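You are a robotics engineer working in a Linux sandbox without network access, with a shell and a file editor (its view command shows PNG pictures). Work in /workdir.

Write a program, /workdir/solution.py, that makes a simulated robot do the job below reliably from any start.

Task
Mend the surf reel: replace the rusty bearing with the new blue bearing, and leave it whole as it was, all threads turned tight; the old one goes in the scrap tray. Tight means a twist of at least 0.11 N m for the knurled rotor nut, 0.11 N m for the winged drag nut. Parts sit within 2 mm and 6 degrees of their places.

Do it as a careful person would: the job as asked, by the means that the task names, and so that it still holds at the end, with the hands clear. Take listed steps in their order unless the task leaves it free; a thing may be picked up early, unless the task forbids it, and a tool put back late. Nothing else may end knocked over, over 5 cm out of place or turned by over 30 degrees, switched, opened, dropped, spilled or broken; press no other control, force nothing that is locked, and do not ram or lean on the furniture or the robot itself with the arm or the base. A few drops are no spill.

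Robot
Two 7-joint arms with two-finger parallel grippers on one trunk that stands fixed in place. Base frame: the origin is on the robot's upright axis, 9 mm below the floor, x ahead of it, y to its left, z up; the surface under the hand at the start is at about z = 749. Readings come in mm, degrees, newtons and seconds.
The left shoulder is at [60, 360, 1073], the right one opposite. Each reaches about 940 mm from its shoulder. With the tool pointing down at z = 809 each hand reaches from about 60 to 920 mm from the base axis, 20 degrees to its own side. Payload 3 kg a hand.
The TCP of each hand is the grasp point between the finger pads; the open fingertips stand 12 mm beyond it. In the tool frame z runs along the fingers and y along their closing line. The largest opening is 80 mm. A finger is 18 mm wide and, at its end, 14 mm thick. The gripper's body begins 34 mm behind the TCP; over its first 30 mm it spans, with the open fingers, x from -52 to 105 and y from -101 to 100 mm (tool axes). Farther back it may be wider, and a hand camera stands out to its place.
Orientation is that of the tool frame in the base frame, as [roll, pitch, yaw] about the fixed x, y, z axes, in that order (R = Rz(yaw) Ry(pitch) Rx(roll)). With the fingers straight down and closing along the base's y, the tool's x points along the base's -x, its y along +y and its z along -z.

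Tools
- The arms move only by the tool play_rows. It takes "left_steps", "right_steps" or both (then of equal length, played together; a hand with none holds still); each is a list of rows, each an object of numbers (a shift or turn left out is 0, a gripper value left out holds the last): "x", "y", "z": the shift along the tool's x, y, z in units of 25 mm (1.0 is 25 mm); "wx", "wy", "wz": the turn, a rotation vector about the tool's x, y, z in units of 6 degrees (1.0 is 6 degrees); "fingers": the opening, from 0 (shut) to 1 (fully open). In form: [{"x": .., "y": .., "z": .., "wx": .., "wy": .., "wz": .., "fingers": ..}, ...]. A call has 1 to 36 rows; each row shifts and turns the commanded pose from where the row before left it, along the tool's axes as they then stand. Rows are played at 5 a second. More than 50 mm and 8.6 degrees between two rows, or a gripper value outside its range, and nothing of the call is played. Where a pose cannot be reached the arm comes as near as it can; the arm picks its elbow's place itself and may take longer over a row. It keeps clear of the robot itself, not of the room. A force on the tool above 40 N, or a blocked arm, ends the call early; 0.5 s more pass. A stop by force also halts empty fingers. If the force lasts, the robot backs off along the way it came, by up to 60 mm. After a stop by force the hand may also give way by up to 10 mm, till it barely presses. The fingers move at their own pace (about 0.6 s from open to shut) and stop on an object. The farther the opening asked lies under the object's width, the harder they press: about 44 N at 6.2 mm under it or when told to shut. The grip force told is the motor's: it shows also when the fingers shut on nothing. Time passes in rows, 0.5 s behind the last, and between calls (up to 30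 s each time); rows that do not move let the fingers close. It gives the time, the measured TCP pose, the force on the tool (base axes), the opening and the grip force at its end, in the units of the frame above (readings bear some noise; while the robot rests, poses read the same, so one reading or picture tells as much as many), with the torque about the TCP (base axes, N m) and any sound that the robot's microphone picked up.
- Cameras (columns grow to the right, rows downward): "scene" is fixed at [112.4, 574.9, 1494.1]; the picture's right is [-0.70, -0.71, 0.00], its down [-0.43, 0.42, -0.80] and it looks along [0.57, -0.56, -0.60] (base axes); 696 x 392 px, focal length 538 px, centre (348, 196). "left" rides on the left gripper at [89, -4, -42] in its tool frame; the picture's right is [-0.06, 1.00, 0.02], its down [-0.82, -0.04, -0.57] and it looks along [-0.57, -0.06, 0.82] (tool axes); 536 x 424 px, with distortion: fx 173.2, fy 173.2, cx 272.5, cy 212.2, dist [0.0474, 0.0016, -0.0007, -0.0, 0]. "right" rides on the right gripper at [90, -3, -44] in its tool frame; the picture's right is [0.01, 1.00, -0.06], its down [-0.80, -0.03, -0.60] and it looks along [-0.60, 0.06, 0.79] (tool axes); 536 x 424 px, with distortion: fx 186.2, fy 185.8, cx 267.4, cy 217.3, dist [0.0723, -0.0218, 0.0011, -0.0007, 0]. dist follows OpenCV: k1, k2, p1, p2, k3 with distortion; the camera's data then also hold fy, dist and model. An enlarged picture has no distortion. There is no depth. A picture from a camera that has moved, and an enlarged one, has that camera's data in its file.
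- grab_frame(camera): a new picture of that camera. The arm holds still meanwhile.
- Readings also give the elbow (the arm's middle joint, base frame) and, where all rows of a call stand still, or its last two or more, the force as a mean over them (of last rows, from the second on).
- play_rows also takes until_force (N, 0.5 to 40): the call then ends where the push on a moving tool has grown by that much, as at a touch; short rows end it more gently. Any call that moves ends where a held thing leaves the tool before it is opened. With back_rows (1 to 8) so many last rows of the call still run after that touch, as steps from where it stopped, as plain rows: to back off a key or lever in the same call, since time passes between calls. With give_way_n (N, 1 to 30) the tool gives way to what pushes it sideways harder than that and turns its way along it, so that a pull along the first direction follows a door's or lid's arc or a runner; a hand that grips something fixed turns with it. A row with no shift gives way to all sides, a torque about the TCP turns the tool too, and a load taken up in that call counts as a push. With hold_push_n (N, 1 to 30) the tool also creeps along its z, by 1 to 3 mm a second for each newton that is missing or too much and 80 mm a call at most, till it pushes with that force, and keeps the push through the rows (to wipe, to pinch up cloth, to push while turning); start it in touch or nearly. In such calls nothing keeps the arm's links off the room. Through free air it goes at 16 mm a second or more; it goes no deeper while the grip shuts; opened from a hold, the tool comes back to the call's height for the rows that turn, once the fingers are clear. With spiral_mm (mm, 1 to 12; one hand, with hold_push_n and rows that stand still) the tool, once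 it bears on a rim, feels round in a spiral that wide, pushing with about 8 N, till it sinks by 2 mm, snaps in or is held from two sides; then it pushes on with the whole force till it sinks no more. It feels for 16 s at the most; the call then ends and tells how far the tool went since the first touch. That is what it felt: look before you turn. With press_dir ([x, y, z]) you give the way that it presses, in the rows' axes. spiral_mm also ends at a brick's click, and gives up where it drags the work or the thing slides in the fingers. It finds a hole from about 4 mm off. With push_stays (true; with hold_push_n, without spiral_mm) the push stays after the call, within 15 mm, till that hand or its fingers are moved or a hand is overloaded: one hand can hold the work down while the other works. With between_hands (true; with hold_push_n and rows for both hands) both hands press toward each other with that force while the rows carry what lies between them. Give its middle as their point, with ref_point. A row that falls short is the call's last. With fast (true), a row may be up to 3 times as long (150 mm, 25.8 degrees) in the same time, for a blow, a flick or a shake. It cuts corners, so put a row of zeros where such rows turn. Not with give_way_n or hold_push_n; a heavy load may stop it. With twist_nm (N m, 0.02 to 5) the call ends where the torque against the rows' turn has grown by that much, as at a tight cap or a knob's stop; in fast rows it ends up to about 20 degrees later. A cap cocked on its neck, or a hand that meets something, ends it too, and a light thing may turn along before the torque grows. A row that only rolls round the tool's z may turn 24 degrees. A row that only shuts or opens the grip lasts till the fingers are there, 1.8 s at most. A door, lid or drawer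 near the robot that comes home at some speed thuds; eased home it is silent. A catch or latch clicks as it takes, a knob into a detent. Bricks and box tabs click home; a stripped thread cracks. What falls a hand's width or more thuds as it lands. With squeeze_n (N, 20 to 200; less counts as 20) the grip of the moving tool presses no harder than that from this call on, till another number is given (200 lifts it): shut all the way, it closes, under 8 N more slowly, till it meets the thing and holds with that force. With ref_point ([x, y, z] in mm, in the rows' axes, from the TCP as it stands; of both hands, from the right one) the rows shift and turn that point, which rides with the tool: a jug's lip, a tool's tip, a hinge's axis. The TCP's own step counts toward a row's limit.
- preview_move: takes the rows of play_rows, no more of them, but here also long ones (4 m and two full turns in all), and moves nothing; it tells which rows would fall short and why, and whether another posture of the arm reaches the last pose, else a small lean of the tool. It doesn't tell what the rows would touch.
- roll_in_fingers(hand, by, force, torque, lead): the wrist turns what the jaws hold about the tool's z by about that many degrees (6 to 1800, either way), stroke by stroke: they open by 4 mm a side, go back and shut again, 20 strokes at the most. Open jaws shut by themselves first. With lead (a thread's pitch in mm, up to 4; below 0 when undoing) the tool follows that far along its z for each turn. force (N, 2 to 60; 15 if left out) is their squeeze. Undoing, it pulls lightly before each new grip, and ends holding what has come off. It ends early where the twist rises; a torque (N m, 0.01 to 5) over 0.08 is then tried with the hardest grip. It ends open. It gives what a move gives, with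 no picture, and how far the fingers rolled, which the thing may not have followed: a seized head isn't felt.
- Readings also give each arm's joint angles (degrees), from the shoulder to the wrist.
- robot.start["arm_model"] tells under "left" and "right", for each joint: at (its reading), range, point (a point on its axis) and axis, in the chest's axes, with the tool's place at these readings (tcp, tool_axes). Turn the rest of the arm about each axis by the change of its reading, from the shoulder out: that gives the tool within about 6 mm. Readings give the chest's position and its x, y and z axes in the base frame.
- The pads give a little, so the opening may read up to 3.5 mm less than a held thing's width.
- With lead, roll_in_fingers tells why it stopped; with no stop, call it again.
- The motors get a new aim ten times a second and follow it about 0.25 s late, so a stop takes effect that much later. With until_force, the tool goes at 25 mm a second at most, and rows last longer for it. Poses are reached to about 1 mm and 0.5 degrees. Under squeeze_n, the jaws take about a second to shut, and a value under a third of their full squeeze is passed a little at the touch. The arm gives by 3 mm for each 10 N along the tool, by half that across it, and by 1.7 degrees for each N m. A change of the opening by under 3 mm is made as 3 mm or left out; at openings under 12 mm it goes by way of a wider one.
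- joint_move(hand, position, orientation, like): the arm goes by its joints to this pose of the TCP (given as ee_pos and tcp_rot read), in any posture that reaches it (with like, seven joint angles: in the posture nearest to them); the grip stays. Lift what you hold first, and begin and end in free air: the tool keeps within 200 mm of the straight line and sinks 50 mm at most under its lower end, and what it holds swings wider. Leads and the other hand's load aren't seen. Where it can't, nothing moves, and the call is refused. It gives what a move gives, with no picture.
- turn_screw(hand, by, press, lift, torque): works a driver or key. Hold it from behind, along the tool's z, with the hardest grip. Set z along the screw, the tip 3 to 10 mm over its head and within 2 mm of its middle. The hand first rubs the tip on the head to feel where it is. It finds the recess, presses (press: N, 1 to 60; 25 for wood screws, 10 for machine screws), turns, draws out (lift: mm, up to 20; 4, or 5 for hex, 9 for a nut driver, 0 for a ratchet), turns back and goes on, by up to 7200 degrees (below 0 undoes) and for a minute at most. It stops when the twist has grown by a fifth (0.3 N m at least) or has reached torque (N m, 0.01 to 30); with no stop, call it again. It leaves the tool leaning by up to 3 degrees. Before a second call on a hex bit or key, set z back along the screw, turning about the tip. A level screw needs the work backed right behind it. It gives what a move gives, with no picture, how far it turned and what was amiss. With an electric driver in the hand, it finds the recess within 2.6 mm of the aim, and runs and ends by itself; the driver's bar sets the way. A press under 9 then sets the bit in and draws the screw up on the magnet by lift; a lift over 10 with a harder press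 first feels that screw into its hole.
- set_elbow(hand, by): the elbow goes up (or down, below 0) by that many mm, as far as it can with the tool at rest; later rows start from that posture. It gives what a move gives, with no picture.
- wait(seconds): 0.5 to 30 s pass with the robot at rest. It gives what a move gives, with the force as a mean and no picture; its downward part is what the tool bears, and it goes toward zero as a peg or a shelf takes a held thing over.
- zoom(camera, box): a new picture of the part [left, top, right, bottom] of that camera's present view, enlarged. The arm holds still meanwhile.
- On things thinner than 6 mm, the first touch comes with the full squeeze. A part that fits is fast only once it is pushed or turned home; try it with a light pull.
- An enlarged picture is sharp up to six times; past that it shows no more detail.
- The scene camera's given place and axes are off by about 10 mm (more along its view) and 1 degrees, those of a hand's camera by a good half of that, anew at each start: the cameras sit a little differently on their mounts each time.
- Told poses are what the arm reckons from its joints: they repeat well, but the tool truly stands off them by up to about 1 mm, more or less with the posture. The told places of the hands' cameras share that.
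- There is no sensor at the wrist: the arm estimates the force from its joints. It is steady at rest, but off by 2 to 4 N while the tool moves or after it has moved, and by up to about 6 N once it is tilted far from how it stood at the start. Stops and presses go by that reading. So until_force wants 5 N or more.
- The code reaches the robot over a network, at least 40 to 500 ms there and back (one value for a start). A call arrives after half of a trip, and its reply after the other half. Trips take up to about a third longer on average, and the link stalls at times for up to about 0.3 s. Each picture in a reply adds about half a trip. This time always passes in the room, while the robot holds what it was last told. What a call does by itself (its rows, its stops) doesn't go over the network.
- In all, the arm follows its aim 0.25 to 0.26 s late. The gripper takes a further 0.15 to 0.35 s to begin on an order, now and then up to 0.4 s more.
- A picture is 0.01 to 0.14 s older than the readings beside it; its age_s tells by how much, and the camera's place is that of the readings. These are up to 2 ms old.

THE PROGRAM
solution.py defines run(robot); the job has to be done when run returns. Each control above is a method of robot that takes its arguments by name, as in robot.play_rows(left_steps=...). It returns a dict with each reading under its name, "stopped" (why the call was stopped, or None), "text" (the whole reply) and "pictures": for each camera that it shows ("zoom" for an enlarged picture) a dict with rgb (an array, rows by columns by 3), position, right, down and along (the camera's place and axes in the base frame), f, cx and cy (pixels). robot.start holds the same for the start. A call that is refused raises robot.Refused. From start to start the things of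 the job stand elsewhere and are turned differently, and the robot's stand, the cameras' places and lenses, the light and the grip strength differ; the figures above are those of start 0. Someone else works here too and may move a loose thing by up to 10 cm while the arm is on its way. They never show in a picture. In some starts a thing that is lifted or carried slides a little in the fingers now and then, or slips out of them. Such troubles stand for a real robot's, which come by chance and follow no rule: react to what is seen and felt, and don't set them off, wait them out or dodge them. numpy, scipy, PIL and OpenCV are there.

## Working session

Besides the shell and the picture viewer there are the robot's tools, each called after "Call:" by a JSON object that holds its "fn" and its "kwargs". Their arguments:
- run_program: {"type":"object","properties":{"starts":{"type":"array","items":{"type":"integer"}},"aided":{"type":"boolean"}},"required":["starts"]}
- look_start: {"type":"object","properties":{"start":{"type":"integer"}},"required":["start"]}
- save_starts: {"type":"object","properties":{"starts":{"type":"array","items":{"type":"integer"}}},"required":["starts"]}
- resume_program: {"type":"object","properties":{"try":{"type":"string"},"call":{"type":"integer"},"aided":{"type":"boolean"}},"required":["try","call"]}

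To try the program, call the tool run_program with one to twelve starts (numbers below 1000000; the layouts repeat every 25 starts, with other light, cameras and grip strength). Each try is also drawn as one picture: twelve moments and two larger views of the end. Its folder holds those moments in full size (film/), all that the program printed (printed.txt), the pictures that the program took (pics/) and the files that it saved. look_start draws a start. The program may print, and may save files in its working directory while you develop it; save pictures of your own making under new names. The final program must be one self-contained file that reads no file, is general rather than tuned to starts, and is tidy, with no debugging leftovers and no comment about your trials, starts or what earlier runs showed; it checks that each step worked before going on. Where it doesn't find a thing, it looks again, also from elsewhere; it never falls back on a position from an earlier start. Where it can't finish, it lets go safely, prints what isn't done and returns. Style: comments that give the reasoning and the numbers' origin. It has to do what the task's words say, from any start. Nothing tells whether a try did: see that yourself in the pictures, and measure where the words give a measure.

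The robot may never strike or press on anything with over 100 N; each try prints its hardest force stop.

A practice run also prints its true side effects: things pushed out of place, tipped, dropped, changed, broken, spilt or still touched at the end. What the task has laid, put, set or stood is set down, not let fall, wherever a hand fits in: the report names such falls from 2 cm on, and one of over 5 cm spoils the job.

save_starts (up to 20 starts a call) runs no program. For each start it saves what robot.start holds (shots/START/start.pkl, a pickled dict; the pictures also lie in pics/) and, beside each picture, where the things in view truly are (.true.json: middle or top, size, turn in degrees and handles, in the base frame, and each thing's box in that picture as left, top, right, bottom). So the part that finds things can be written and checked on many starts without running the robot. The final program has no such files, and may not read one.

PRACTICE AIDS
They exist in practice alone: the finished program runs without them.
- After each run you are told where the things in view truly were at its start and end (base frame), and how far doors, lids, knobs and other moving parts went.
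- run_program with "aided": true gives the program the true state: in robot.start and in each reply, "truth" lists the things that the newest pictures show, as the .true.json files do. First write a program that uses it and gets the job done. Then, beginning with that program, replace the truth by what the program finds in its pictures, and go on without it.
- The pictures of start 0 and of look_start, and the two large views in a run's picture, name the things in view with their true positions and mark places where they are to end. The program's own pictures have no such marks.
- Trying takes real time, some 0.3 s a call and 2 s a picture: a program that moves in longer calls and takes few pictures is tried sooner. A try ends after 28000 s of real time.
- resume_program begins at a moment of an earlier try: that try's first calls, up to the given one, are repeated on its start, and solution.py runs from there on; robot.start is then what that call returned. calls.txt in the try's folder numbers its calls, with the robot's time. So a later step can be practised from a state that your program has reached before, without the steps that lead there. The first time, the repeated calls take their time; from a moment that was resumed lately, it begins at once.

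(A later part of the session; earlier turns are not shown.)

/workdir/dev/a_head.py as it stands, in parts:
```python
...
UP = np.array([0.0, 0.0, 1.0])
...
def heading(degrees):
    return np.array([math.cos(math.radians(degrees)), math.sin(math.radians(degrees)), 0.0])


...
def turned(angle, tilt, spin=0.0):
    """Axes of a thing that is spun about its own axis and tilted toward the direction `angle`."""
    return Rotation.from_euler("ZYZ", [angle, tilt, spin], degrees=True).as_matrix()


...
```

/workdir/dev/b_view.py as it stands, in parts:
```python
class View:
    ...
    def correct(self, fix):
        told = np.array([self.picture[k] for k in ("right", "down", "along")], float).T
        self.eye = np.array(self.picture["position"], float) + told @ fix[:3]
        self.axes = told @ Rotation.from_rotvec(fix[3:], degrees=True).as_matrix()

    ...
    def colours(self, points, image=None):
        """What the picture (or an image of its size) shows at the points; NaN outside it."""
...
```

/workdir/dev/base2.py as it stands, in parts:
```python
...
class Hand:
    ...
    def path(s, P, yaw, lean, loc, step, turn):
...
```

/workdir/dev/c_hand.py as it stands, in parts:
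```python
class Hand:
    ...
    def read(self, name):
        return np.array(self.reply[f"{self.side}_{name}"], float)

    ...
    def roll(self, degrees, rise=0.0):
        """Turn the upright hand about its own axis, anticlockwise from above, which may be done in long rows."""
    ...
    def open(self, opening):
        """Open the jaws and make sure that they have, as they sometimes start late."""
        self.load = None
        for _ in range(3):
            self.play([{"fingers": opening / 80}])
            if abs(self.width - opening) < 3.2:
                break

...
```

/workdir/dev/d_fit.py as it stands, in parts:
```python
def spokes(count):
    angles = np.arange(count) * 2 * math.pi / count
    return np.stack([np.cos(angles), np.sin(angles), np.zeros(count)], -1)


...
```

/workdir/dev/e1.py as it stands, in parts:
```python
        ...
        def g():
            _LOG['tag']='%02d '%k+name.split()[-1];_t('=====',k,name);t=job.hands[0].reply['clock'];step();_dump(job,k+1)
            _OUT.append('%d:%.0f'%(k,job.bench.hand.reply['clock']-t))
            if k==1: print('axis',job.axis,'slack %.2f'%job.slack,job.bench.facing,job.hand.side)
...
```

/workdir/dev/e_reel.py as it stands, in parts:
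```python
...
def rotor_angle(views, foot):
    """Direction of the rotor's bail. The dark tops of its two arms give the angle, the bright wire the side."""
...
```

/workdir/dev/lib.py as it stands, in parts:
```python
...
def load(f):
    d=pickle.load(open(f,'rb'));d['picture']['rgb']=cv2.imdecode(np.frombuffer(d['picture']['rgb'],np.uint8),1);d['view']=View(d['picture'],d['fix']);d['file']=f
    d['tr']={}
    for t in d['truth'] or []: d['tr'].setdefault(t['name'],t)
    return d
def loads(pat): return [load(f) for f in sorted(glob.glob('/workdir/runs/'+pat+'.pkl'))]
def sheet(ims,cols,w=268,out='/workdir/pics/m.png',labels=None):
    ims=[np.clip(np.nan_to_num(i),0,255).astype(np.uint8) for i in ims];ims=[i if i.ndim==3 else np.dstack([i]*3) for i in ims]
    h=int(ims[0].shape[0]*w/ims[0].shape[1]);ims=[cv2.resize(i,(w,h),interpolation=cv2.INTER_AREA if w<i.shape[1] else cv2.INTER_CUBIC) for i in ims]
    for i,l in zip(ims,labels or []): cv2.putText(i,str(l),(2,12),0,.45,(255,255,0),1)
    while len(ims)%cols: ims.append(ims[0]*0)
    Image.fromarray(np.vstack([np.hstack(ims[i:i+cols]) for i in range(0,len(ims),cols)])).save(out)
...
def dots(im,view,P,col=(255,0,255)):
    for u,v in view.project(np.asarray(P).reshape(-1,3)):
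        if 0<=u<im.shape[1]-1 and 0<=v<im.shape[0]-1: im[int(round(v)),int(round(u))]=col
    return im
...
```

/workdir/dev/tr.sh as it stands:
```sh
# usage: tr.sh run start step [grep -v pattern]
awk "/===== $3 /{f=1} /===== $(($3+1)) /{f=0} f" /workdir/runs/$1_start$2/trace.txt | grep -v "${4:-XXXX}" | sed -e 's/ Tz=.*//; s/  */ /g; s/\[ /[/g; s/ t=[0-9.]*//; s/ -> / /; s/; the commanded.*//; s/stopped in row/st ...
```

```bash
cd /workdir; sh dev/tr.sh 083 252 15 | tail -150; cat dev/z_log.py dev/z_trace.py dev/lib.py
```

```text
===== 15 refit and tighten the rotor nut
 travel 180 True #822 r at=[-121.9 102.8 189.7] y=180 l=0 w=16.2 F=[0.9 0.6 -0.2]
 TRUTH None surf reel rotor [-186.3 256.6 27.5] [8.7 -0.4 111.5] -92.0 2
 roll -180 True #825 r at=[-122. 103.1 190.4] y=0 l=0 w=16.2 F=[-0.4 -0.6 0.1]
 spot (0, 0) 0.0 0.78 0.8 [-121.4 102.5] [-122. 102.7]
 sight rotor nut 0.79 #827 r at=[-121.9 103. 190.3] y=0 l=0 w=16.2 F=[-0.1 -1. 0.1]
 move 0.0 0.0 True #831 r at=[-121.5 102.6 9.2] y=0 l=0 w=27.2 F=[-1.6 0.8 0.2]
 feel True #831 r at=[-121.5 102.6 9.2] y=0 l=0 w=27.2 F=[-1.6 0.8 0.2]
 travel 0.0 0.0 27 True #831 r at=[-121.5 102.6 9.2] y=0 l=0 w=27.2 F=[-1.6 0.8 0.2]
 settle 0.6 None #831 r at=[-121.5 102.6 9.2] y=0 l=0 w=27.2 F=[-1.6 0.8 0.2]
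 move 0.0 0.0 True #832 r at=[-121.6 102.2 -0.1] y=0 l=0 w=27.2 F=[-1.7 1.5 1.1]
 feel True #832 r at=[-121.6 102.2 -0.1] y=0 l=0 w=27.2 F=[-1.7 1.5 1.1]
 settle 0.6 None #832 r at=[-121.6 102.2 -0.1] y=0 l=0 w=27.2 F=[-1.7 1.5 1.1]
 grip 19.1 200 True #833 r at=[-121.6 102.2 -0.1] y=0 l=0 w=19.0 F=[-1.7 1.5 0.9]
 pick rotor nut 0.0 True #833 r at=[-121.7 102.2 0. ] y=0 l=0 w=19.0 F=[-1.7 1.5 0.9]
 move 0.0 0.0 True #834 r at=[-121.7 102.2 11.7] y=0 l=0 w=19.0 F=[0.8 -0.2 -0.9]
 feel True #834 r at=[-121.7 102.2 11.7] y=0 l=0 w=19.0 F=[0.8 -0.2 -0.9]
 fetch rotor nut None #834 r at=[-121.7 102.2 11.7] y=0 l=0 w=19.0 F=[0.8 -0.2 -0.9]
 move 133.5 0.0 True #836 r at=[-0.6 -0.5 169. ] y=134 l=0 w=19.0 F=[1. 0.9 -1. ]
 feel True #836 r at=[-0.6 -0.5 169. ] y=134 l=0 w=19.0 F=[1. 0.9 -1. ]
 travel 133.5 0.0 True #836 r at=[-0.6 -0.5 169. ] y=134 l=0 w=19.0 F=[1. 0.9 -1. ]
 move True #837 r at=[0.4 -0.2 169.1] y=134 l=0 w=19.0 F=[0.2 0.7 -1.8]
 settle None #837 r at=[0.4 -0.2 169.1] y=134 l=0 w=19.0 F=[0.2 0.7 -1.8]
 move 133.5 0.0 True #838 r at=[0.5 -0.4 159.9] y=134 l=0 w=19.0 F=[0.5 -0.1 -1.4]
 feel True #838 r at=[0.5 -0.4 159.9] y=134 l=0 w=19.0 F=[0.5 -0.1 -1.4]
 | stop 13 (right hand): force changed by as much as was asked
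 move 133.5 0.0 False #839 r at=[0.2 -0.4 112.6] y=134 l=0 w=19.0 F=[-0.4 -0.4 0.3]
 move 133.5 0.0 True #840 r at=[0.2 -0.2 116.3] y=134 l=0 w=19.0 F=[0.9 0. -0.2]
 move 133.5 0.0 True #841 r at=[0.4 0. 112.6] y=134 l=0 w=19.0 F=[0.3 -0.7 1.9]
 feel True #841 r at=[0.4 0. 112.6] y=134 l=0 w=19.0 F=[0.3 -0.7 1.9]
 roll -90 -0.6 True #842 r at=[0.2 -0.3 112.4] y=44 l=0 w=18.9 F=[-1.9 -1.8 4.2]
 travel 0 True #844 r at=[-0.2 0.1 268.1] y=0 l=0 w=27.0 F=[-0.6 0.5 0.6]
 TRUTH None knurled rotor nut [-122.3 102.6 5.5] [-0.3 -0.4 118.5] 39.0 0
 roll 180 True #847 r at=[-0.1 0.1 268.4] y=180 l=0 w=27.0 F=[1.1 0.8 -0.2]
 move -36.0 0.0 True #852 r at=[0.5 0.4 97.7] y=-36 l=0 w=16.0 F=[0.1 -0.3 0.2]
 feel True #852 r at=[0.5 0.4 97.7] y=-36 l=0 w=16.0 F=[0.1 -0.3 0.2]
 travel -36.0 0.0 16 True #852 r at=[0.5 0.4 97.7] y=-36 l=0 w=16.0 F=[0.1 -0.3 0.2]
 move True #853 r at=[-0.6 -0.4 97.6] y=-36 l=0 w=16.0 F=[0.1 -0.1 0.9]
 move True #854 r at=[0.6 0.3 98.9] y=-36 l=0 w=16.0 F=[-0.3 -0.4 0.6]
 move True #855 r at=[0.3 0.7 97.5] y=-36 l=0 w=16.0 F=[0.3 -0.5 0.8]
 move True #856 r at=[0.3 -0.9 98.7] y=-36 l=0 w=16.0 F=[0.2 -0.1 0.2]
 move True #857 r at=[-0.2 0.1 97.2] y=-36 l=0 w=16.0 F=[0. 0. 0.1]
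 settle 0.6 None #857 r at=[-0.2 0.1 97.2] y=-36 l=0 w=16.0 F=[0. 0. 0.1]
 move -36.0 0.0 True #858 r at=[-0.4 0. 83.4] y=-36 l=0 w=16.0 F=[0.9 0.3 0. ]
 feel True #858 r at=[-0.4 0. 83.4] y=-36 l=0 w=16.0 F=[0.9 0.3 0. ]
 settle 0.6 None #858 r at=[-0.4 0. 83.4] y=-36 l=0 w=16.0 F=[0.9 0.3 0. ]
 grip 7 20 False #859 r at=[-0.5 0. 83.4] y=-36 l=0 w=0.0 F=[1.3 0.3 0.2]
 pick rotor -36.0 20 False #860 r at=[-0.5 0. 83.4] y=-36 l=0 w=16.0 F=[1.1 0.1 0. ]
 travel 0 True #861 r at=[-0.5 -0.5 267.6] y=0 l=0 w=16.0 F=[0.4 -0.4 -1. ]
 roll 180 True #864 r at=[-1.1 0.1 267.4] y=180 l=0 w=16.0 F=[0.7 0.7 -0.3]
 move -35.0 0.0 True #869 r at=[-0.7 -0.6 96.8] y=-35 l=0 w=16.0 F=[0.8 0.1 -0.4]
 feel True #869 r at=[-0.7 -0.6 96.8] y=-35 l=0 w=16.0 F=[0.8 0.1 -0.4]
 travel -35.0 0.0 16 True #869 r at=[-0.7 -0.6 96.8] y=-35 l=0 w=16.0 F=[0.8 0.1 -0.4]
 move True #870 r at=[0.5 0.1 98.6] y=-35 l=0 w=16.0 F=[0.3 -0.2 0.5]
 settle 0.6 None #870 r at=[0.5 0.1 98.6] y=-35 l=0 w=16.0 F=[0.3 -0.2 0.5]
 move -35.0 0.0 True #871 r at=[0.4 0.2 84.3] y=-35 l=0 w=16.0 F=[-0.3 -0.2 2.2]
 feel True #871 r at=[0.4 0.2 84.3] y=-35 l=0 w=16.0 F=[-0.3 -0.2 2.2]
 settle 0.6 None #871 r at=[0.4 0.2 84.3] y=-35 l=0 w=16.0 F=[-0.3 -0.2 2.2]
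 grip 7 20 False #872 r at=[0.3 0.2 84.3] y=-35 l=0 w=0.0 F=[0.4 0.2 1.4]
 pick rotor -35.0 20 False #873 r at=[0.3 0.2 84.3] y=-35 l=0 w=16.0 F=[0.3 0. 1.5]
 travel 0 True #874 r at=[-0.8 0.2 268. ] y=0 l=0 w=16.0 F=[1.1 -0.1 -0.2]
 roll 180 True #877 r at=[-0.9 0.4 268.4] y=180 l=0 w=16.0 F=[1. 0.7 0.4]
 move -35.5 0.0 True #882 r at=[-0.2 0.7 98.1] y=-36 l=0 w=16.0 F=[0.4 0. 0.6]
 feel True #882 r at=[-0.2 0.7 98.1] y=-36 l=0 w=16.0 F=[0.4 0. 0.6]
 travel -35.5 0.0 16 True #882 r at=[-0.2 0.7 98.1] y=-36 l=0 w=16.0 F=[0.4 0. 0.6]
 move True #883 r at=[-0.2 0.8 98.4] y=-36 l=0 w=16.0 F=[0.5 0. 0.6]
 move True #884 r at=[0.3 -0.4 98.6] y=-36 l=0 w=16.0 F=[0.3 -0.1 0.5]
 move True #885 r at=[0.4 -0.4 97.1] y=-36 l=0 w=16.0 F=[0.1 -0.1 0.6]
 move True #886 r at=[-0.9 0.6 98.6] y=-36 l=0 w=16.0 F=[0.9 0.4 0.8]
 move True #887 r at=[0.1 -0.2 98.3] y=-36 l=0 w=16.0 F=[0.6 0.3 0.4]
 settle 0.6 None #887 r at=[0.1 -0.2 98.3] y=-36 l=0 w=16.0 F=[0.6 0.3 0.4]
 move -35.5 0.0 True #888 r at=[0.1 -0.2 83.7] y=-36 l=0 w=16.0 F=[1. -0.4 0.9]
 feel True #888 r at=[0.1 -0.2 83.7] y=-36 l=0 w=16.0 F=[1. -0.4 0.9]
 settle 0.6 None #888 r at=[0.1 -0.2 83.7] y=-36 l=0 w=16.0 F=[1. -0.4 0.9]
 grip 7 20 False #889 r at=[0.2 -0.2 83.9] y=-36 l=0 w=0.0 F=[1. -0.3 0.9]
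 pick rotor -35.5 20 False #890 r at=[0.2 -0.2 83.9] y=-36 l=0 w=16.0 F=[1.1 -0.4 1. ]
 travel 0 True #891 r at=[-0.5 -0.8 267.5] y=0 l=0 w=16.0 F=[1.8 0.5 0.4]
 roll 180 True #894 r at=[-0.1 -0.5 268. ] y=180 l=0 w=16.0 F=[0.4 0.6 0. ]
 move -37.5 0.0 True #899 r at=[0.1 -0.3 97.8] y=-38 l=0 w=16.0 F=[0.1 -0.6 0.1]
 feel True #899 r at=[0.1 -0.3 97.8] y=-38 l=0 w=16.0 F=[0.1 -0.6 0.1]
 travel -37.5 0.0 16 True #899 r at=[0.1 -0.3 97.8] y=-38 l=0 w=16.0 F=[0.1 -0.6 0.1]
 settle 0.6 None #899 r at=[0.1 -0.3 97.8] y=-38 l=0 w=16.0 F=[0.1 -0.6 0.1]
 move -37.5 0.0 True #900 r at=[0.7 -0.2 83.8] y=-38 l=0 w=16.0 F=[0.6 0.5 0. ]
 feel True #900 r at=[0.7 -0.2 83.8] y=-38 l=0 w=16.0 F=[0.6 0.5 0. ]
 move True #901 r at=[0.6 -0.2 83.9] y=-38 l=0 w=16.0 F=[0.6 0.4 0. ]
 move True #902 r at=[-0.5 -0.5 84.1] y=-38 l=0 w=16.0 F=[0.3 0.4 -0.2]
 move True #903 r at=[-0.4 -0.5 84. ] y=-38 l=0 w=16.0 F=[0.5 0.4 -0.1]
 move True #904 r at=[-0. 0. 84.3] y=-38 l=0 w=16.0 F=[0.6 -0.3 -0.4]
 settle 0.6 None #904 r at=[-0. 0. 84.3] y=-38 l=0 w=16.0 F=[0.6 -0.3 -0.4]
 grip 7 20 False #905 r at=[-0. 0. 84.3] y=-38 l=0 w=0.0 F=[0.4 0. -0.3]
 pick rotor -37.5 20 False #906 r at=[-0. 0. 84.3] y=-38 l=0 w=16.0 F=[0.7 -0.1 -0.4]
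 travel 0 True #907 r at=[-1. 0.2 268. ] y=0 l=0 w=16.0 F=[0.4 0.2 0.3]
 roll 180 True #910 r at=[-1. 0.8 268.2] y=180 l=0 w=16.0 F=[1.2 0.3 0.1]
 move -37.5 0.0 True #915 r at=[-0.2 0.8 98.1] y=-38 l=0 w=16.0 F=[0.2 0.3 -0.2]
 feel True #915 r at=[-0.2 0.8 98.1] y=-38 l=0 w=16.0 F=[0.2 0.3 -0.2]
 travel -37.5 0.0 16 True #915 r at=[-0.2 0.8 98.1] y=-38 l=0 w=16.0 F=[0.2 0.3 -0.2]
 move True #916 r at=[0.1 -0.3 98.6] y=-38 l=0 w=16.0 F=[0.2 0.6 -0.4]
 settle 0.6 None #916 r at=[0.1 -0.3 98.6] y=-38 l=0 w=16.0 F=[0.2 0.6 -0.4]
 move -37.5 0.0 True #917 r at=[0.5 -0.3 84. ] y=-38 l=0 w=16.0 F=[0.1 0.1 1. ]
 feel True #917 r at=[0.5 -0.3 84. ] y=-38 l=0 w=16.0 F=[0.1 0.1 1. ]
 settle 0.6 None #917 r at=[0.5 -0.3 84. ] y=-38 l=0 w=16.0 F=[0.1 0.1 1. ]
 grip 7 20 False #918 r at=[0.5 -0.3 83.8] y=-38 l=0 w=0.0 F=[-0.1 0.1 1.1]
 pick rotor -37.5 20 False #919 r at=[0.6 -0.2 83.9] y=-38 l=0 w=16.0 F=[0. 0. 1.2]
 travel 0 True #920 r at=[-0.3 -0.5 267.4] y=0 l=0 w=16.0 F=[1.9 0.6 0.3]
 roll 180 True #923 r at=[-0.6 0.5 267.5] y=180 l=0 w=16.0 F=[0. 0.7 0.7]
 move -35.5 0.0 True #928 r at=[0.1 -0.3 97.7] y=-36 l=0 w=16.0 F=[0.4 0.2 0.9]
 feel True #928 r at=[0.1 -0.3 97.7] y=-36 l=0 w=16.0 F=[0.4 0.2 0.9]
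 travel -35.5 0.0 16 True #928 r at=[0.1 -0.3 97.7] y=-36 l=0 w=16.0 F=[0.4 0.2 0.9]
 settle 0.6 None #928 r at=[0.1 -0.3 97.7] y=-36 l=0 w=16.0 F=[0.4 0.2 0.9]
 move -35.5 0.0 True #929 r at=[0.4 -0.3 83.6] y=-36 l=0 w=16.0 F=[-0.1 0.1 1.5]
 feel True #929 r at=[0.4 -0.3 83.6] y=-36 l=0 w=16.0 F=[-0.1 0.1 1.5]
 settle 0.6 None #929 r at=[0.4 -0.3 83.6] y=-36 l=0 w=16.0 F=[-0.1 0.1 1.5]
 grip 7 20 False #930 r at=[0.5 -0.3 83.8] y=-36 l=0 w=0.0 F=[-0.1 0.3 1.6]
 pick rotor -35.5 20 False #931 r at=[0.5 -0.3 83.8] y=-36 l=0 w=16.0 F=[-0.1 0.3 1.4]
 travel 0 True #932 r at=[-0.9 -0.2 268.3] y=0 l=0 w=16.0 F=[0.5 0.6 0.5]
 roll 180 True #935 r at=[-1. -0.3 268.8] y=180 l=0 w=16.0 F=[0.3 0.5 -0.4]
 move -36.0 0.0 True #940 r at=[0.4 -0.2 97.8] y=-36 l=0 w=16.0 F=[1.9 1.5 0.7]
 feel True #940 r at=[0.4 -0.2 97.8] y=-36 l=0 w=16.0 F=[1.9 1.5 0.7]
 travel -36.0 0.0 16 True #940 r at=[0.4 -0.2 97.8] y=-36 l=0 w=16.0 F=[1.9 1.5 0.7]
 settle 0.6 None #940 r at=[0.4 -0.2 97.8] y=-36 l=0 w=16.0 F=[1.9 1.5 0.7]
 move -36.0 0.0 True #941 r at=[0.5 -0. 84.1] y=-36 l=0 w=16.0 F=[0.4 1.6 1.2]
 feel True #941 r at=[0.5 -0. 84.1] y=-36 l=0 w=16.0 F=[0.4 1.6 1.2]
 settle 0.6 None #941 r at=[0.5 -0. 84.1] y=-36 l=0 w=16.0 F=[0.4 1.6 1.2]
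 grip 7 20 False #942 r at=[0.5 -0. 84.2] y=-36 l=0 w=0.0 F=[0.6 1.5 1. ]
 pick rotor -36.0 20 False #943 r at=[0.5 -0. 84.2] y=-36 l=0 w=16.0 F=[0.5 1.6 1.3]
 move -36.0 0.0 True #945 r at=[-0.6 0.3 229.8] y=-36 l=0 w=23.9 F=[0.2 -0.3 -0.6]
 feel True #945 r at=[-0.6 0.3 229.8] y=-36 l=0 w=23.9 F=[0.2 -0.3 -0.6]
 move 0.0 0.0 True #946 r at=[-367.7 -464.2 441.7] y=0 l=0 w=23.9 F=[1.2 1.5 -0.2]
# ---------------- development logging ----------------
import pickle as _pk
_LOG = {"n": 0, "tag": ""}
def _save(hand, view, kind, target=None):
    p = dict(view.picture); p["rgb"] = cv2.imencode(".png", np.asarray(p["rgb"], np.uint8))[1].tobytes()
    d = dict(picture=p, kind=kind, target=target, tag=_LOG["tag"], tcp=hand.tcp, axes=hand.axes, yaw=hand.yaw, lean=hand.lean,
             width=hand.width, side=hand.side, fix=hand.fix, truth=hand.reply.get("truth"), clock=hand.reply.get("clock"))
    _pk.dump(d, open("v%03d_%s.pkl" % (_LOG["n"], _LOG["tag"].replace(" ", "-")), "wb")); _LOG["n"] += 1
_cu, _pi = Hand.close_up, Hand.picture
def _close_up(self, target, radius):
    v = _cu(self, target, radius); _save(self, v, "zoom", np.array(target)); return v
def _picture(self):
    v = _pi(self); _save(self, v, "plain"); return v
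Hand.close_up, Hand.picture = _close_up, _picture
# ---------------- development trace ----------------
np.set_printoptions(precision=1, suppress=True, linewidth=200)
_TR = open("trace.txt", "w"); _S = {"job": None, "calls": 0}
def _t(*a): print(*a, file=_TR, flush=True)
def _state(h):
    j = _S["job"]; ax = j.axis if j is not None and j.axis is not None else np.zeros(3)
    return f"#{_S['calls']} t={h.reply['clock']} {h.side[0]} at={h.place-ax} y={h.yaw:.0f} l={h.lean:.0f} w={h.width} g={h.read('grasp_force'):.0f} F={h.read('contact_force')} Tz={h.read('torque')[2]} j={h.read('joint angles')[[2,0,1,6]].round()} err={h.place-h.aim} nud={h.nudge}"
def _wrap(cls, name, depth):
    f = getattr(cls, name)
    def g(self, *a, **k):
        r = f(self, *a, **k)
        h = self if isinstance(self, Hand) else self.hand
        args = [x.name if isinstance(x, Part) else round(x, 1) for x in a if isinstance(x, (Part, int, float))]
        if h is not None: _t(" " * depth + name, *args, "->", r if not isinstance(r, (list, View, tuple)) else round(r[0], 2) if name == "sight" else "..", _state(h))
        return r
    setattr(cls, name, g)
for _n in ("move", "roll", "feel", "grip", "settle", "press", "unwind"): _wrap(Hand, _n, 4)
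for _n in ("travel", "pick", "set_down", "fetch", "lower", "sight", "sight_tray", "stand_up"): _wrap(Bench, _n, 2)
class _Robot:
    def __init__(s, r): s.r = r; s.start = r.start; s.Refused = r.Refused
    def __getattr__(s, n):
        f = getattr(s.r, n)
        def g(**k):
            _S["calls"] += 1; r = f(**k)
            known = ('clock', 'left_', 'right_', 'chest ', 'left joints', 'right joints', 'stops so far')
            if n in ("play_rows", "joint_move"):
                for l in r["text"].split("\n"):
                    if not l.startswith(known): _t("      |", l[:200])
                    if "left the tool" in l or "passed its limit" in l or "out of reach" in l and _S.get("oor") != _LOG["tag"]:
                        print("!!", r["clock"], _LOG["tag"], l[:50])
                        if "out of reach" in l: _S["oor"] = _LOG["tag"]
            if n in ("zoom", "grab_frame"): _note(r)
            return r
        return g
_SEEN = {}
def _note(r):
    names = [t["name"] for t in r.get("truth") or []]
    for t in r.get("truth") or []:
        if names.count(t["name"]) > 1 or "pawl" in t["name"]: continue
        c = np.array(t.get("centre") or t.get("top")); old = _SEEN.get(t["name"]); _SEEN[t["name"]] = c
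        j = _S["job"]; ax = j.axis if j.axis is not None else np.zeros(3)
        if old is None or np.linalg.norm(c - old) > 1.9: _t("   TRUTH", r.get("clock"), t["name"], None if old is None else old - ax, "->", c - ax, t.get("yaw"), t.get("tilt"))
_sr = Shape.spot
def _spot(self, views, *a):
    r = _sr(self, views, *a); ax = _S["job"].axis; _t("   spot", r[0], r[1], *r[2].round(2), *(r[3] - (0 if ax is None else ax))[:2, :2]); return r
Shape.spot = _spot
def _truth(job, hand=None):
    h = hand or job.hand; out = {}
    for cam in (h.side, "scene"):
        for t in job.robot.grab_frame(camera=cam).get("truth") or []: out.setdefault(t["name"], t)
    return out
import glob,pickle,os,sys,json
import numpy as np,cv2
from PIL import Image
np.set_printoptions(precision=2,suppress=True,linewidth=170)
for _f in sorted(glob.glob('/workdir/dev/[a-h]_*.py')): exec(compile(open(_f).read(),_f,'exec'))
def load(f):
    d=pickle.load(open(f,'rb'));d['picture']['rgb']=cv2.imdecode(np.frombuffer(d['picture']['rgb'],np.uint8),1);d['view']=View(d['picture'],d['fix']);d['file']=f
    d['tr']={}
    for t in d['truth'] or []: d['tr'].setdefault(t['name'],t)
    return d
def loads(pat): return [load(f) for f in sorted(glob.glob('/workdir/runs/'+pat+'.pkl'))]
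def sheet(ims,cols,w=268,out='/workdir/pics/m.png',labels=None):
    ims=[np.clip(np.nan_to_num(i),0,255).astype(np.uint8) for i in ims];ims=[i if i.ndim==3 else np.dstack([i]*3) for i in ims]
    h=int(ims[0].shape[0]*w/ims[0].shape[1]);ims=[cv2.resize(i,(w,h),interpolation=cv2.INTER_AREA if w<i.shape[1] else cv2.INTER_CUBIC) for i in ims]
    for i,l in zip(ims,labels or []): cv2.putText(i,str(l),(2,12),0,.45,(255,255,0),1)
    while len(ims)%cols: ims.append(ims[0]*0)
    Image.fromarray(np.vstack([np.hstack(ims[i:i+cols]) for i in range(0,len(ims),cols)])).save(out)
def truth(n):
    o={}
    for f in glob.glob(f'/workdir/shots/{n}/**/*.true.json',recursive=True):
        d=json.load(open(f)); d=d if isinstance(d,list) else d.get('things',d)
        for t in d: o.setdefault(t['name'],t)
    return o
def start(n): return pickle.load(open(f'/workdir/shots/{n}/start.pkl','rb'))
def dots(im,view,P,col=(255,0,255)):
    for u,v in view.project(np.asarray(P).reshape(-1,3)):
        if 0<=u<im.shape[1]-1 and 0<=v<im.shape[0]-1: im[int(round(v)),int(round(u))]=col
    return im
class _R: start=start(1)
JOB=Repair(_R);PARTS={p.name:p for p in vars(JOB).values() if isinstance(p,Part)}
```

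```bash
cd /workdir; cat > /tmp/a.py <<'E'
exec(open('/workdir/dev/lib.py').read())
ds=loads('083_start252/v*_15*')
print([os.path.basename(d['file']) for d in ds])
foot=np.array([746.5,-116.5,737.5+84])
st=pickle.load(open('runs/083_start252/state15.pk','rb'));foot=st['job']['axis']+84*UP;print(foot,st['facing'])
ims=[]
for d in ds[2:6]:
    im=d['view'].rgb.copy()
    ring=spokes(16);arms = np.vstack([ring * (6.0, 3.1, 0) + (0, side * 35.0, 56) for side in (1, -1)])
    a=rotor_angle([x['view'] for x in ds[2:4]],foot)
    dots(im,d['view'],foot+arms@turned(a,0).T);dots(im,d['view'],foot+arms@turned(st['facing'],0).T,(0,255,0));ims.append(im)
print(a)
sheet(ims,2,536)
E
python3 /tmp/a.py
```

```text
['v094_15-nut.pkl', 'v095_15-nut.pkl', 'v096_15-nut.pkl', 'v097_15-nut.pkl', 'v098_15-nut.pkl', 'v099_15-nut.pkl', 'v100_15-nut.pkl', 'v101_15-nut.pkl', 'v102_15-nut.pkl', 'v103_15-nut.pkl', 'v104_15-nut.pkl', 'v105_15-nut.pkl', 'v106_15-nut.pkl', 'v107_15-nut.pkl', 'v108_15-nut.pkl', 'v109_15-nut.pkl']
[ 746.29 -116.6   821.5 ] -1.5
-36.0
```

View /workdir/pics/m.png

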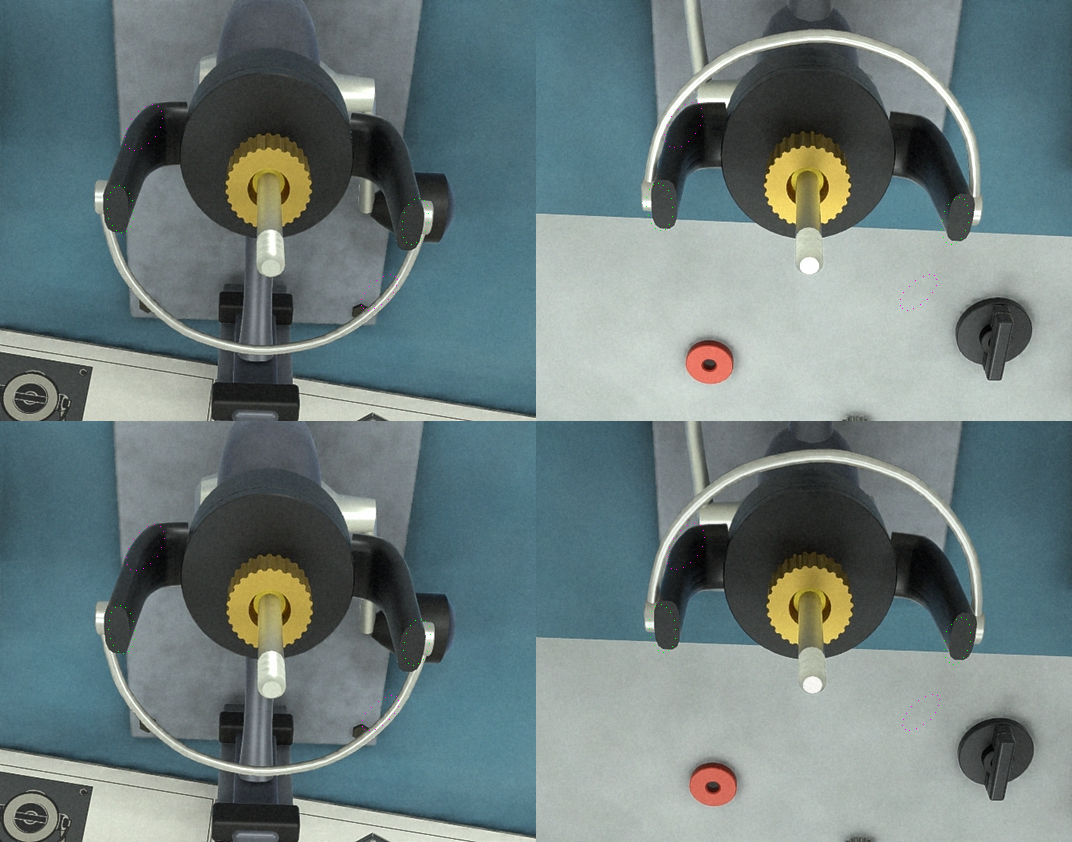

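```bash
cd /workdir; ls runs | sed 's/_start.*//' | uniq -c | tail -22 | tr '\n' ' '; cat > dev/rot_set.py <<'E'
exec(open('/workdir/dev/lib.py').read())
out=[]
for run in sorted(glob.glob('/workdir/runs/08[23]_start*')+glob.glob('/workdir/runs/068_start*')):
    if not os.path.isdir(run): continue
    sts=sorted(glob.glob(run+'/state*.pk'))
    if not sts: continue
    st=pickle.load(open(sts[-1],'rb'));ax=st['job']['axis']
    fs=sorted(glob.glob(run+'/v*.pkl'));raw=[pickle.load(open(f,'rb')) for f in fs]
    i=0
    while i<len(fs):
        d=raw[i]
        if d['kind']=='zoom' and np.linalg.norm(d['target']-ax-140*UP)<0.5:
            n=2
        elif d['tag'][:2] in('00','21') and d['kind']=='zoom' and i+5<len(fs) and raw[i+5]['tag']==d['tag'] and abs(d['target'][2]-ax[2]-156)<25: n=6
        else: i+=1;continue
        tr=[t['yaw'] for k in range(n) for t in raw[i+k]['truth'] or [] if t['name']=='surf reel rotor']
        out.append((fs[i:i+n],ax,tr[0]+90 if tr else None));i+=n
pickle.dump(out,open('/workdir/dev/rot.pk','wb'));print(len(out),sum(o[2] is not None for o in out))
E
python3 dev/rot_set.py
```

```text
      4 062       2 063       4 064       6 065       4 066       4 067      12 068       1 069       1 070       1 071       1 072       4 073       1 074       6 075       1 076       6 077       1 078       6 079       1 080       2 081      12 082      12 083 341 147
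```

```bash
cd /workdir; cat > dev/rot_ev.py <<'E'
exec(open('/workdir/dev/lib.py').read())
S=pickle.load(open('/workdir/dev/rot.pk','rb'))
R=[]
A=np.arange(0,360,1.0)
ring = spokes(16)
arms = np.vstack([ring * (6.0, 3.1, 0) + (0, side * 35.0, 56) for side in (1, -1)])
outward = 0.8 * np.vstack([ring, ring])
wire = np.array([heading(a) for a in range(-80, 81, 5)])
T=np.array([turned(a,0).T for a in A])
for fs,ax,tr in S:
    ds=[load(f) for f in fs];views=[d['view'] for d in ds]
    if len(views)==6 and not ds[0]['fix'].any():
        st=pickle.load(open(os.path.dirname(fs[0])+'/state01.pk','rb'))
        for v in views: v.correct(st['hands'][0][1])
    foot=ax+84*UP
    def br(P): return np.array([np.log(v.colours(foot+P@T).mean(-1)+10) for v in views])
    R.append(dict(f=fs[0],tr=tr,n=len(views),ao=br(arms+outward),ai=br(arms-outward),w=[br(wire*r+(51+5*wire[:,:1])*UP) for r in (36.5,38.7,41)]))
pickle.dump(R,open('/tmp/R.pk','wb'))
E
python3 dev/rot_ev.py; cat > /tmp/b.py <<'E'
import pickle,numpy as np
R=pickle.load(open('/tmp/R.pk','rb'))
w=lambda d,p=360:(d+p/2)%p-p/2
A=np.arange(360.)
rows=[]
for r in R:
    s=r['ao']-r['ai'];e=np.nansum(np.minimum(np.maximum(s,-.5*s),.5),(0,2))/r['n']
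    i,o,u=r['w'];g=np.nansum(np.minimum(abs(o-i),.3)+np.minimum(abs(o-u),.3),(0,2))/r['n']
    g2=np.nansum(np.clip(np.minimum(o-i,o-u),0,.15),(0,2))/r['n']
    e=sum(np.roll(e,k) for k in (-1,0,1))/3
    a=A[(e+g*1e-3).argmax()]; a=max((a,(a+180)%360),key=lambda x:g[int(x)])
    ref=r['tr'] if r['tr'] is not None else a
    far=abs(w(A-ref,180))>12
    c=e+g;farc=abs(w(A-ref))>12
    rows.append((r['f'][14:40],r['tr'] is not None,r['n'],w(a-ref),w(A[g.argmax()]-ref),w(A[g2.argmax()]-ref),e[~far].max()-e[far].max(),c[~farc].max()-c[farc].max(),w(A[c.argmax()]-ref)))
X=np.array([x[1:] for x in rows],float)
for n in (2,6):
  m=X[:,1]==n
  for k,name in ((2,'old'),(3,'gleam'),(4,'ridge'),(5,'margin e'),(6,'margin c'),(7,'comb')): print(n,name,np.percentile(X[m,k],[0,1,5,50,95,99,100]).round(1))
for x in rows:
    if abs(x[3])>3 or x[6]<1: print(x)
E
python3 /tmp/b.py
```

```text
2 old [-36.  -34.2  -1.    0.    0.    1.    1. ]
2 gleam [-39.  -19.  -13.2   1.   17.   22.   23. ]
2 ridge [-24.  -16.2 -12.    2.   12.   21.   33. ]
2 margin e [-0.9 -0.6  1.   3.8  5.3  5.8  5.9]
2 margin c [-1.8  0.3  1.9  5.2  6.6  6.9  7.9]
2 comb [-29.   -1.2  -1.    0.    1.    1.    2. ]
6 old [-1.  -0.4  0.   0.   0.   0.4  1. ]
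6 gleam [-33.  -21.5 -13.8   2.   11.8  22.2  28. ]
6 ridge [-16.  -14.7 -12.4   1.   11.   12.7  14. ]
6 margin e [1.5 2.2 2.8 4.2 5.  5.5 5.6]
6 margin c [2.4 2.5 3.1 4.7 5.6 5.9 6.2]
6 comb [-1. -1.  0.  0.  0.  1.  1.]
('082_start211/v026_07-nut.p', False, 2, np.float64(0.0), np.float64(-19.0), np.float64(3.0), np.float32(0.20625973), np.float32(1.423769), np.float64(0.0))
('082_start211/v028_07-nut.p', False, 2, np.float64(0.0), np.float64(-21.0), np.float64(-5.0), np.float32(0.82140636), np.float32(1.2337341), np.float64(-1.0))
('082_start211/v057_15-nut.p', False, 2, np.float64(0.0), np.float64(-39.0), np.float64(-24.0), np.float32(0.1855278), np.float32(-1.790905), np.float64(-29.0))
('082_start225/v027_07-nut.p', False, 2, np.float64(0.0), np.float64(-4.0), np.float64(-6.0), np.float32(0.7720814), np.float32(2.2807636), np.float64(0.0))
('082_start225/v058_15-nut.p', False, 2, np.float64(0.0), np.float64(-5.0), np.float64(21.0), np.float32(0.30219603), np.float32(2.0546684), np.float64(0.0))
('082_start231/v058_16-back.', False, 2, np.float64(0.0), np.float64(1.0), np.float64(-5.0), np.float32(0.35723925), np.float32(2.0946274), np.float64(0.0))
('083_start252/v096_15-nut.p', True, 2, np.float64(-34.0), np.float64(-3.0), np.float64(3.0), np.float32(-0.44530916), np.float32(1.1101761), np.float64(-1.0))
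('083_start252/v098_15-nut.p', True, 2, np.float64(-35.0), np.float64(-16.0), np.float64(-7.0), np.float32(-0.7948489), np.float32(0.013635635), np.float64(-2.0))
('083_start252/v100_15-nut.p', True, 2, np.float64(-34.0), np.float64(12.0), np.float64(-8.0), np.float32(-0.69753265), np.float32(0.29784775), np.float64(2.0))
('083_start252/v102_15-nut.p', True, 2, np.float64(-35.0), np.float64(-1.0), np.float64(4.0), np.float32(-0.27939034), np.float32(1.4044819), np.float64(-1.0))
('083_start252/v104_15-nut.p', True, 2, np.float64(-36.0), np.float64(-6.0), np.float64(5.0), np.float32(-0.51502514), np.float32(0.8167038), np.float64(-1.0))
('083_start252/v106_15-nut.p', True, 2, np.float64(-34.0), np.float64(13.0), np.float64(-8.0), np.float32(-0.9368167), np.float32(0.2196827), np.float64(-2.0))
('083_start252/v108_15-nut.p', True, 2, np.float64(-34.0), np.float64(13.0), np.float64(3.0), np.float32(-0.4114685), np.float32(0.65953636), np.float64(2.0))
('083_start260/v026_07-nut.p', True, 2, np.float64(0.0), np.float64(-15.0), np.float64(-8.0), np.float32(0.45765543), np.float32(0.8031006), np.float64(-1.0))
```

```bash
cd /workdir; cat > /tmp/b.py <<'E'
import pickle,numpy as np
np.set_printoptions(suppress=True,linewidth=200)
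R=pickle.load(open('/tmp/R.pk','rb'))
w=lambda d,p=360:(d+p/2)%p-p/2
A=np.arange(360.)
def base(r):
    s=r['ao']-r['ai'];return np.nan_to_num(np.minimum(np.maximum(s,-.5*s),.5))
def sm(e): return sum(np.roll(e,k) for k in (-1,0,1))/3
for r in R:
    a=A[sm(base(r).sum((0,2))).argmax()];r['ref']=r['tr'] if r['tr'] is not None else a
def ev(name,f):
    M=[];E=[]
    for r in R:
        e=sm(f(r));far=abs(w(A-r['ref'],180))>12
        M.append((e[~far].max()-e[far].max())/(e.max()-np.median(e)));E.append(w(A[e.argmax()]-r['ref'],180))
    M=np.array(M);E=np.array(E);n=np.array([r['n'] for r in R])
    print(name,np.percentile(M[n==2],[0,1,5,50]).round(2),np.percentile(M[n==6],[0,5,50]).round(2),np.percentile(E,[0,1,50,99,100]).round(1))
ev('old',lambda r:base(r).sum((0,2)))
for lam in (.1,.2,.4): ev('dark%s'%lam,lambda r:(base(r)-lam*np.nan_to_num(r['ai'],nan=4.5)).sum((0,2)))
for cap in (.15,.25,.35):
  for lam in (0,.05,.1,.2): ev('cap%s dark%s'%(cap,lam),lambda r:(np.minimum(base(r),cap)-lam*np.nan_to_num(r['ai'],nan=4.5)).sum((0,2)))
def even(r,cap,lam):
    ai=r['ai'];m=np.nanmedian(ai,axis=(0,2),keepdims=True)
    return (np.minimum(base(r),cap)-lam*np.nan_to_num(abs(ai-m))).sum((0,2))
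for cap in (.25,.5):
  for lam in (.3,.6,1): ev('even cap%s %s'%(cap,lam),lambda r:even(r,cap,lam))
def even2(r,cap,lam):
    ai=r['ai']
    return np.minimum(base(r),cap).mean((0,2))-lam*np.nanstd(ai,axis=2).mean(0)
for cap in (.25,.5):
  for lam in (.3,.6,1): ev('std cap%s %s'%(cap,lam),lambda r:even2(r,cap,lam))
E
python3 /tmp/b.py
```

```text
old [-0.4  -0.24  0.21  0.62] [0.43 0.62 0.76] [-36. -34.   0.   1.   1.]
dark0.1 [-0.33 -0.16  0.07  0.56] [0.54 0.65 0.76] [-36.  -34.    0.   25.6  38. ]
dark0.2 [-0.25 -0.21 -0.03  0.51] [0.6  0.63 0.75] [-35.  -33.6   0.   31.6  38. ]
dark0.4 [-0.38 -0.29 -0.17  0.41] [0.56 0.62 0.72] [-34.  -29.4   0.   32.6  38. ]
cap0.15 dark0 [-0.23 -0.15  0.06  0.47] [0.36 0.51 0.67] [-33.  -11.8   0.   23.   39. ]
cap0.15 dark0.05 [-0.28 -0.18 -0.1   0.43] [0.51 0.57 0.71] [-33.  -15.4   0.   31.   39. ]
cap0.15 dark0.1 [-0.38 -0.27 -0.18  0.4 ] [0.53 0.59 0.72] [-33.  -25.6   0.   38.   41. ]
cap0.15 dark0.2 [-0.48 -0.42 -0.3   0.31] [0.51 0.59 0.68] [-41. -33.   0.  40.  42.]
cap0.25 dark0 [-0.23 -0.17  0.14  0.54] [0.37 0.56 0.71] [-36.  -28.2   0.    1.   26. ]
cap0.25 dark0.05 [-0.2  -0.16  0.03  0.51] [0.47 0.58 0.73] [-35.  -20.2   0.   27.2  38. ]
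cap0.25 dark0.1 [-0.29 -0.17 -0.06  0.46] [0.53 0.6  0.73] [-35.  -29.8   0.   31.6  38. ]
cap0.25 dark0.2 [-0.39 -0.28 -0.18  0.39] [0.54 0.61 0.72] [-34.  -15.4   0.   37.   38. ]
cap0.35 dark0 [-0.32 -0.21  0.18  0.58] [0.41 0.6  0.73] [-36. -34.   0.   1.  26.]
cap0.35 dark0.05 [-0.31 -0.16  0.07  0.56] [0.49 0.62 0.74] [-36.  -33.6   0.   15.4  38. ]
cap0.35 dark0.1 [-0.26 -0.19  0.01  0.52] [0.53 0.62 0.75] [-35.  -33.6   0.   27.2  38. ]
cap0.35 dark0.2 [-0.33 -0.2  -0.11  0.45] [0.57 0.62 0.74] [-35.  -33.    0.   31.6  38. ]
even cap0.25 0.3 [-1.56  0.32  0.38  0.6 ] [0.26 0.57 0.79] [-25.  -1.   0.   1.   2.]
even cap0.25 0.6 [-1.68 -0.06  0.25  0.49] [-0.34  0.05  0.59] [-86.   -1.    0.    1.6  85. ]
even cap0.25 1 [-1.71 -0.24  0.14  0.41] [-0.65 -0.41  0.26] [-86.  -67.4   0.   76.   85. ]
even cap0.5 0.3 [-1.35  0.44  0.5   0.71] [0.47 0.69 0.85] [-25.  -1.   0.   1.   2.]
even cap0.5 0.6 [-1.75  0.24  0.39  0.63] [0.09 0.46 0.75] [-2. -1.  0.  1. 72.]
even cap0.5 1 [-1.72 -0.09  0.31  0.54] [-0.32  0.07  0.59] [-86.   -1.    0.   34.4  85. ]
std cap0.25 0.3 [-1.68 -0.2   0.38  0.61] [0.28 0.59 0.79] [-1. -1.  0. 56. 71.]
std cap0.25 0.6 [-1.74 -0.51  0.24  0.51] [-0.2   0.15  0.54] [-84.   -1.    0.   64.4  83. ]
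std cap0.25 1 [-1.74 -0.63  0.1   0.44] [-0.49 -0.25  0.27] [-85.   -1.6   0.   73.   82. ]
std cap0.5 0.3 [-1.49  0.13  0.5   0.72] [0.49 0.69 0.85] [-25.  -1.   0.   1.   2.]
std cap0.5 0.6 [-1.78 -0.33  0.4   0.63] [0.14 0.43 0.73] [-1. -1.  0. 56. 70.]
std cap0.5 1 [-1.76 -0.52  0.26  0.55] [-0.21  0.1   0.53] [-84.   -1.    0.   64.4  83. ]
```

```bash
cd /workdir; cat >> /tmp/b.py <<'E'
print()
L=[]
for r in R:
    e=sm(even(r,.5,.3));a=A[e.argmax()];far=abs(w(A-a,180))>12
    i,o,u=r['w'];g=np.nansum((np.minimum(abs(o-i),.3)+np.minimum(abs(o-u),.3))[:,:,2:-2],(0,2))/r['n']
    gg=sorted([g[int(a)],g[int(a+180)%360]])
    L.append(((e.max()-e[far].max())/(e.max()-np.median(e)),r['f'],a,r['ref'],gg[1]/gg[0]))
for l in sorted(L)[:5]+[l for l in L if abs(w(l[2]-l[3],180))>3]: print(l)
print(np.percentile([l[4] for l in L],[0,1,5,50]))
E
python3 /tmp/b.py | tail -9
```

```text
std cap0.5 1 [-1.76 -0.52  0.26  0.55] [-0.21  0.1   0.53] [-84.   -1.    0.   64.4  83. ]

(np.float32(0.29218024), '/workdir/runs/082_start211/v057_15-nut.pkl', np.float64(43.0), np.float64(68.0), np.float32(4.404595))
(np.float32(0.3758896), '/workdir/runs/083_start234/v058_15-nut.pkl', np.float64(2.0), 2.0, np.float32(3.5017717))
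(np.float32(0.4081806), '/workdir/runs/083_start252/v106_15-nut.pkl', np.float64(176.0), -2.0, np.float32(3.9572654))
(np.float32(0.45498028), '/workdir/runs/082_start226/v022_07-nut.pkl', np.float64(178.0), np.float64(178.0), np.float32(4.017079))
(np.float32(0.4633099), '/workdir/runs/083_start260/v022_07-nut.pkl', np.float64(177.0), -3.0, np.float32(3.4517891))
(np.float32(0.29218024), '/workdir/runs/082_start211/v057_15-nut.pkl', np.float64(43.0), np.float64(68.0), np.float32(4.404595))
[1.61388695 2.17209768 2.50541258 3.47530532]
```

```bash
cd /workdir; cat > /tmp/a.py <<'E'
exec(open('/workdir/dev/lib.py').read())
ds=loads('082_start211/v05[78]*')
st=pickle.load(open('runs/082_start211/state15.pk','rb'));foot=st['job']['axis']+84*UP;print(foot,st['facing'])
ims=[]
for d in ds:
    im=d['view'].rgb.copy()
    ring=spokes(32);arms = np.vstack([ring * (6.0, 3.1, 0) + (0, side * 35.0, 56) for side in (1, -1)])
    dots(im,d['view'],foot+arms@turned(68,0).T);dots(im,d['view'],foot+arms@turned(43,0).T,(0,255,0));ims.append(im)
sheet(ims,2,536)
E
python3 /tmp/a.py
```

```text
[785.33 153.27 830.6 ] 4.5
```

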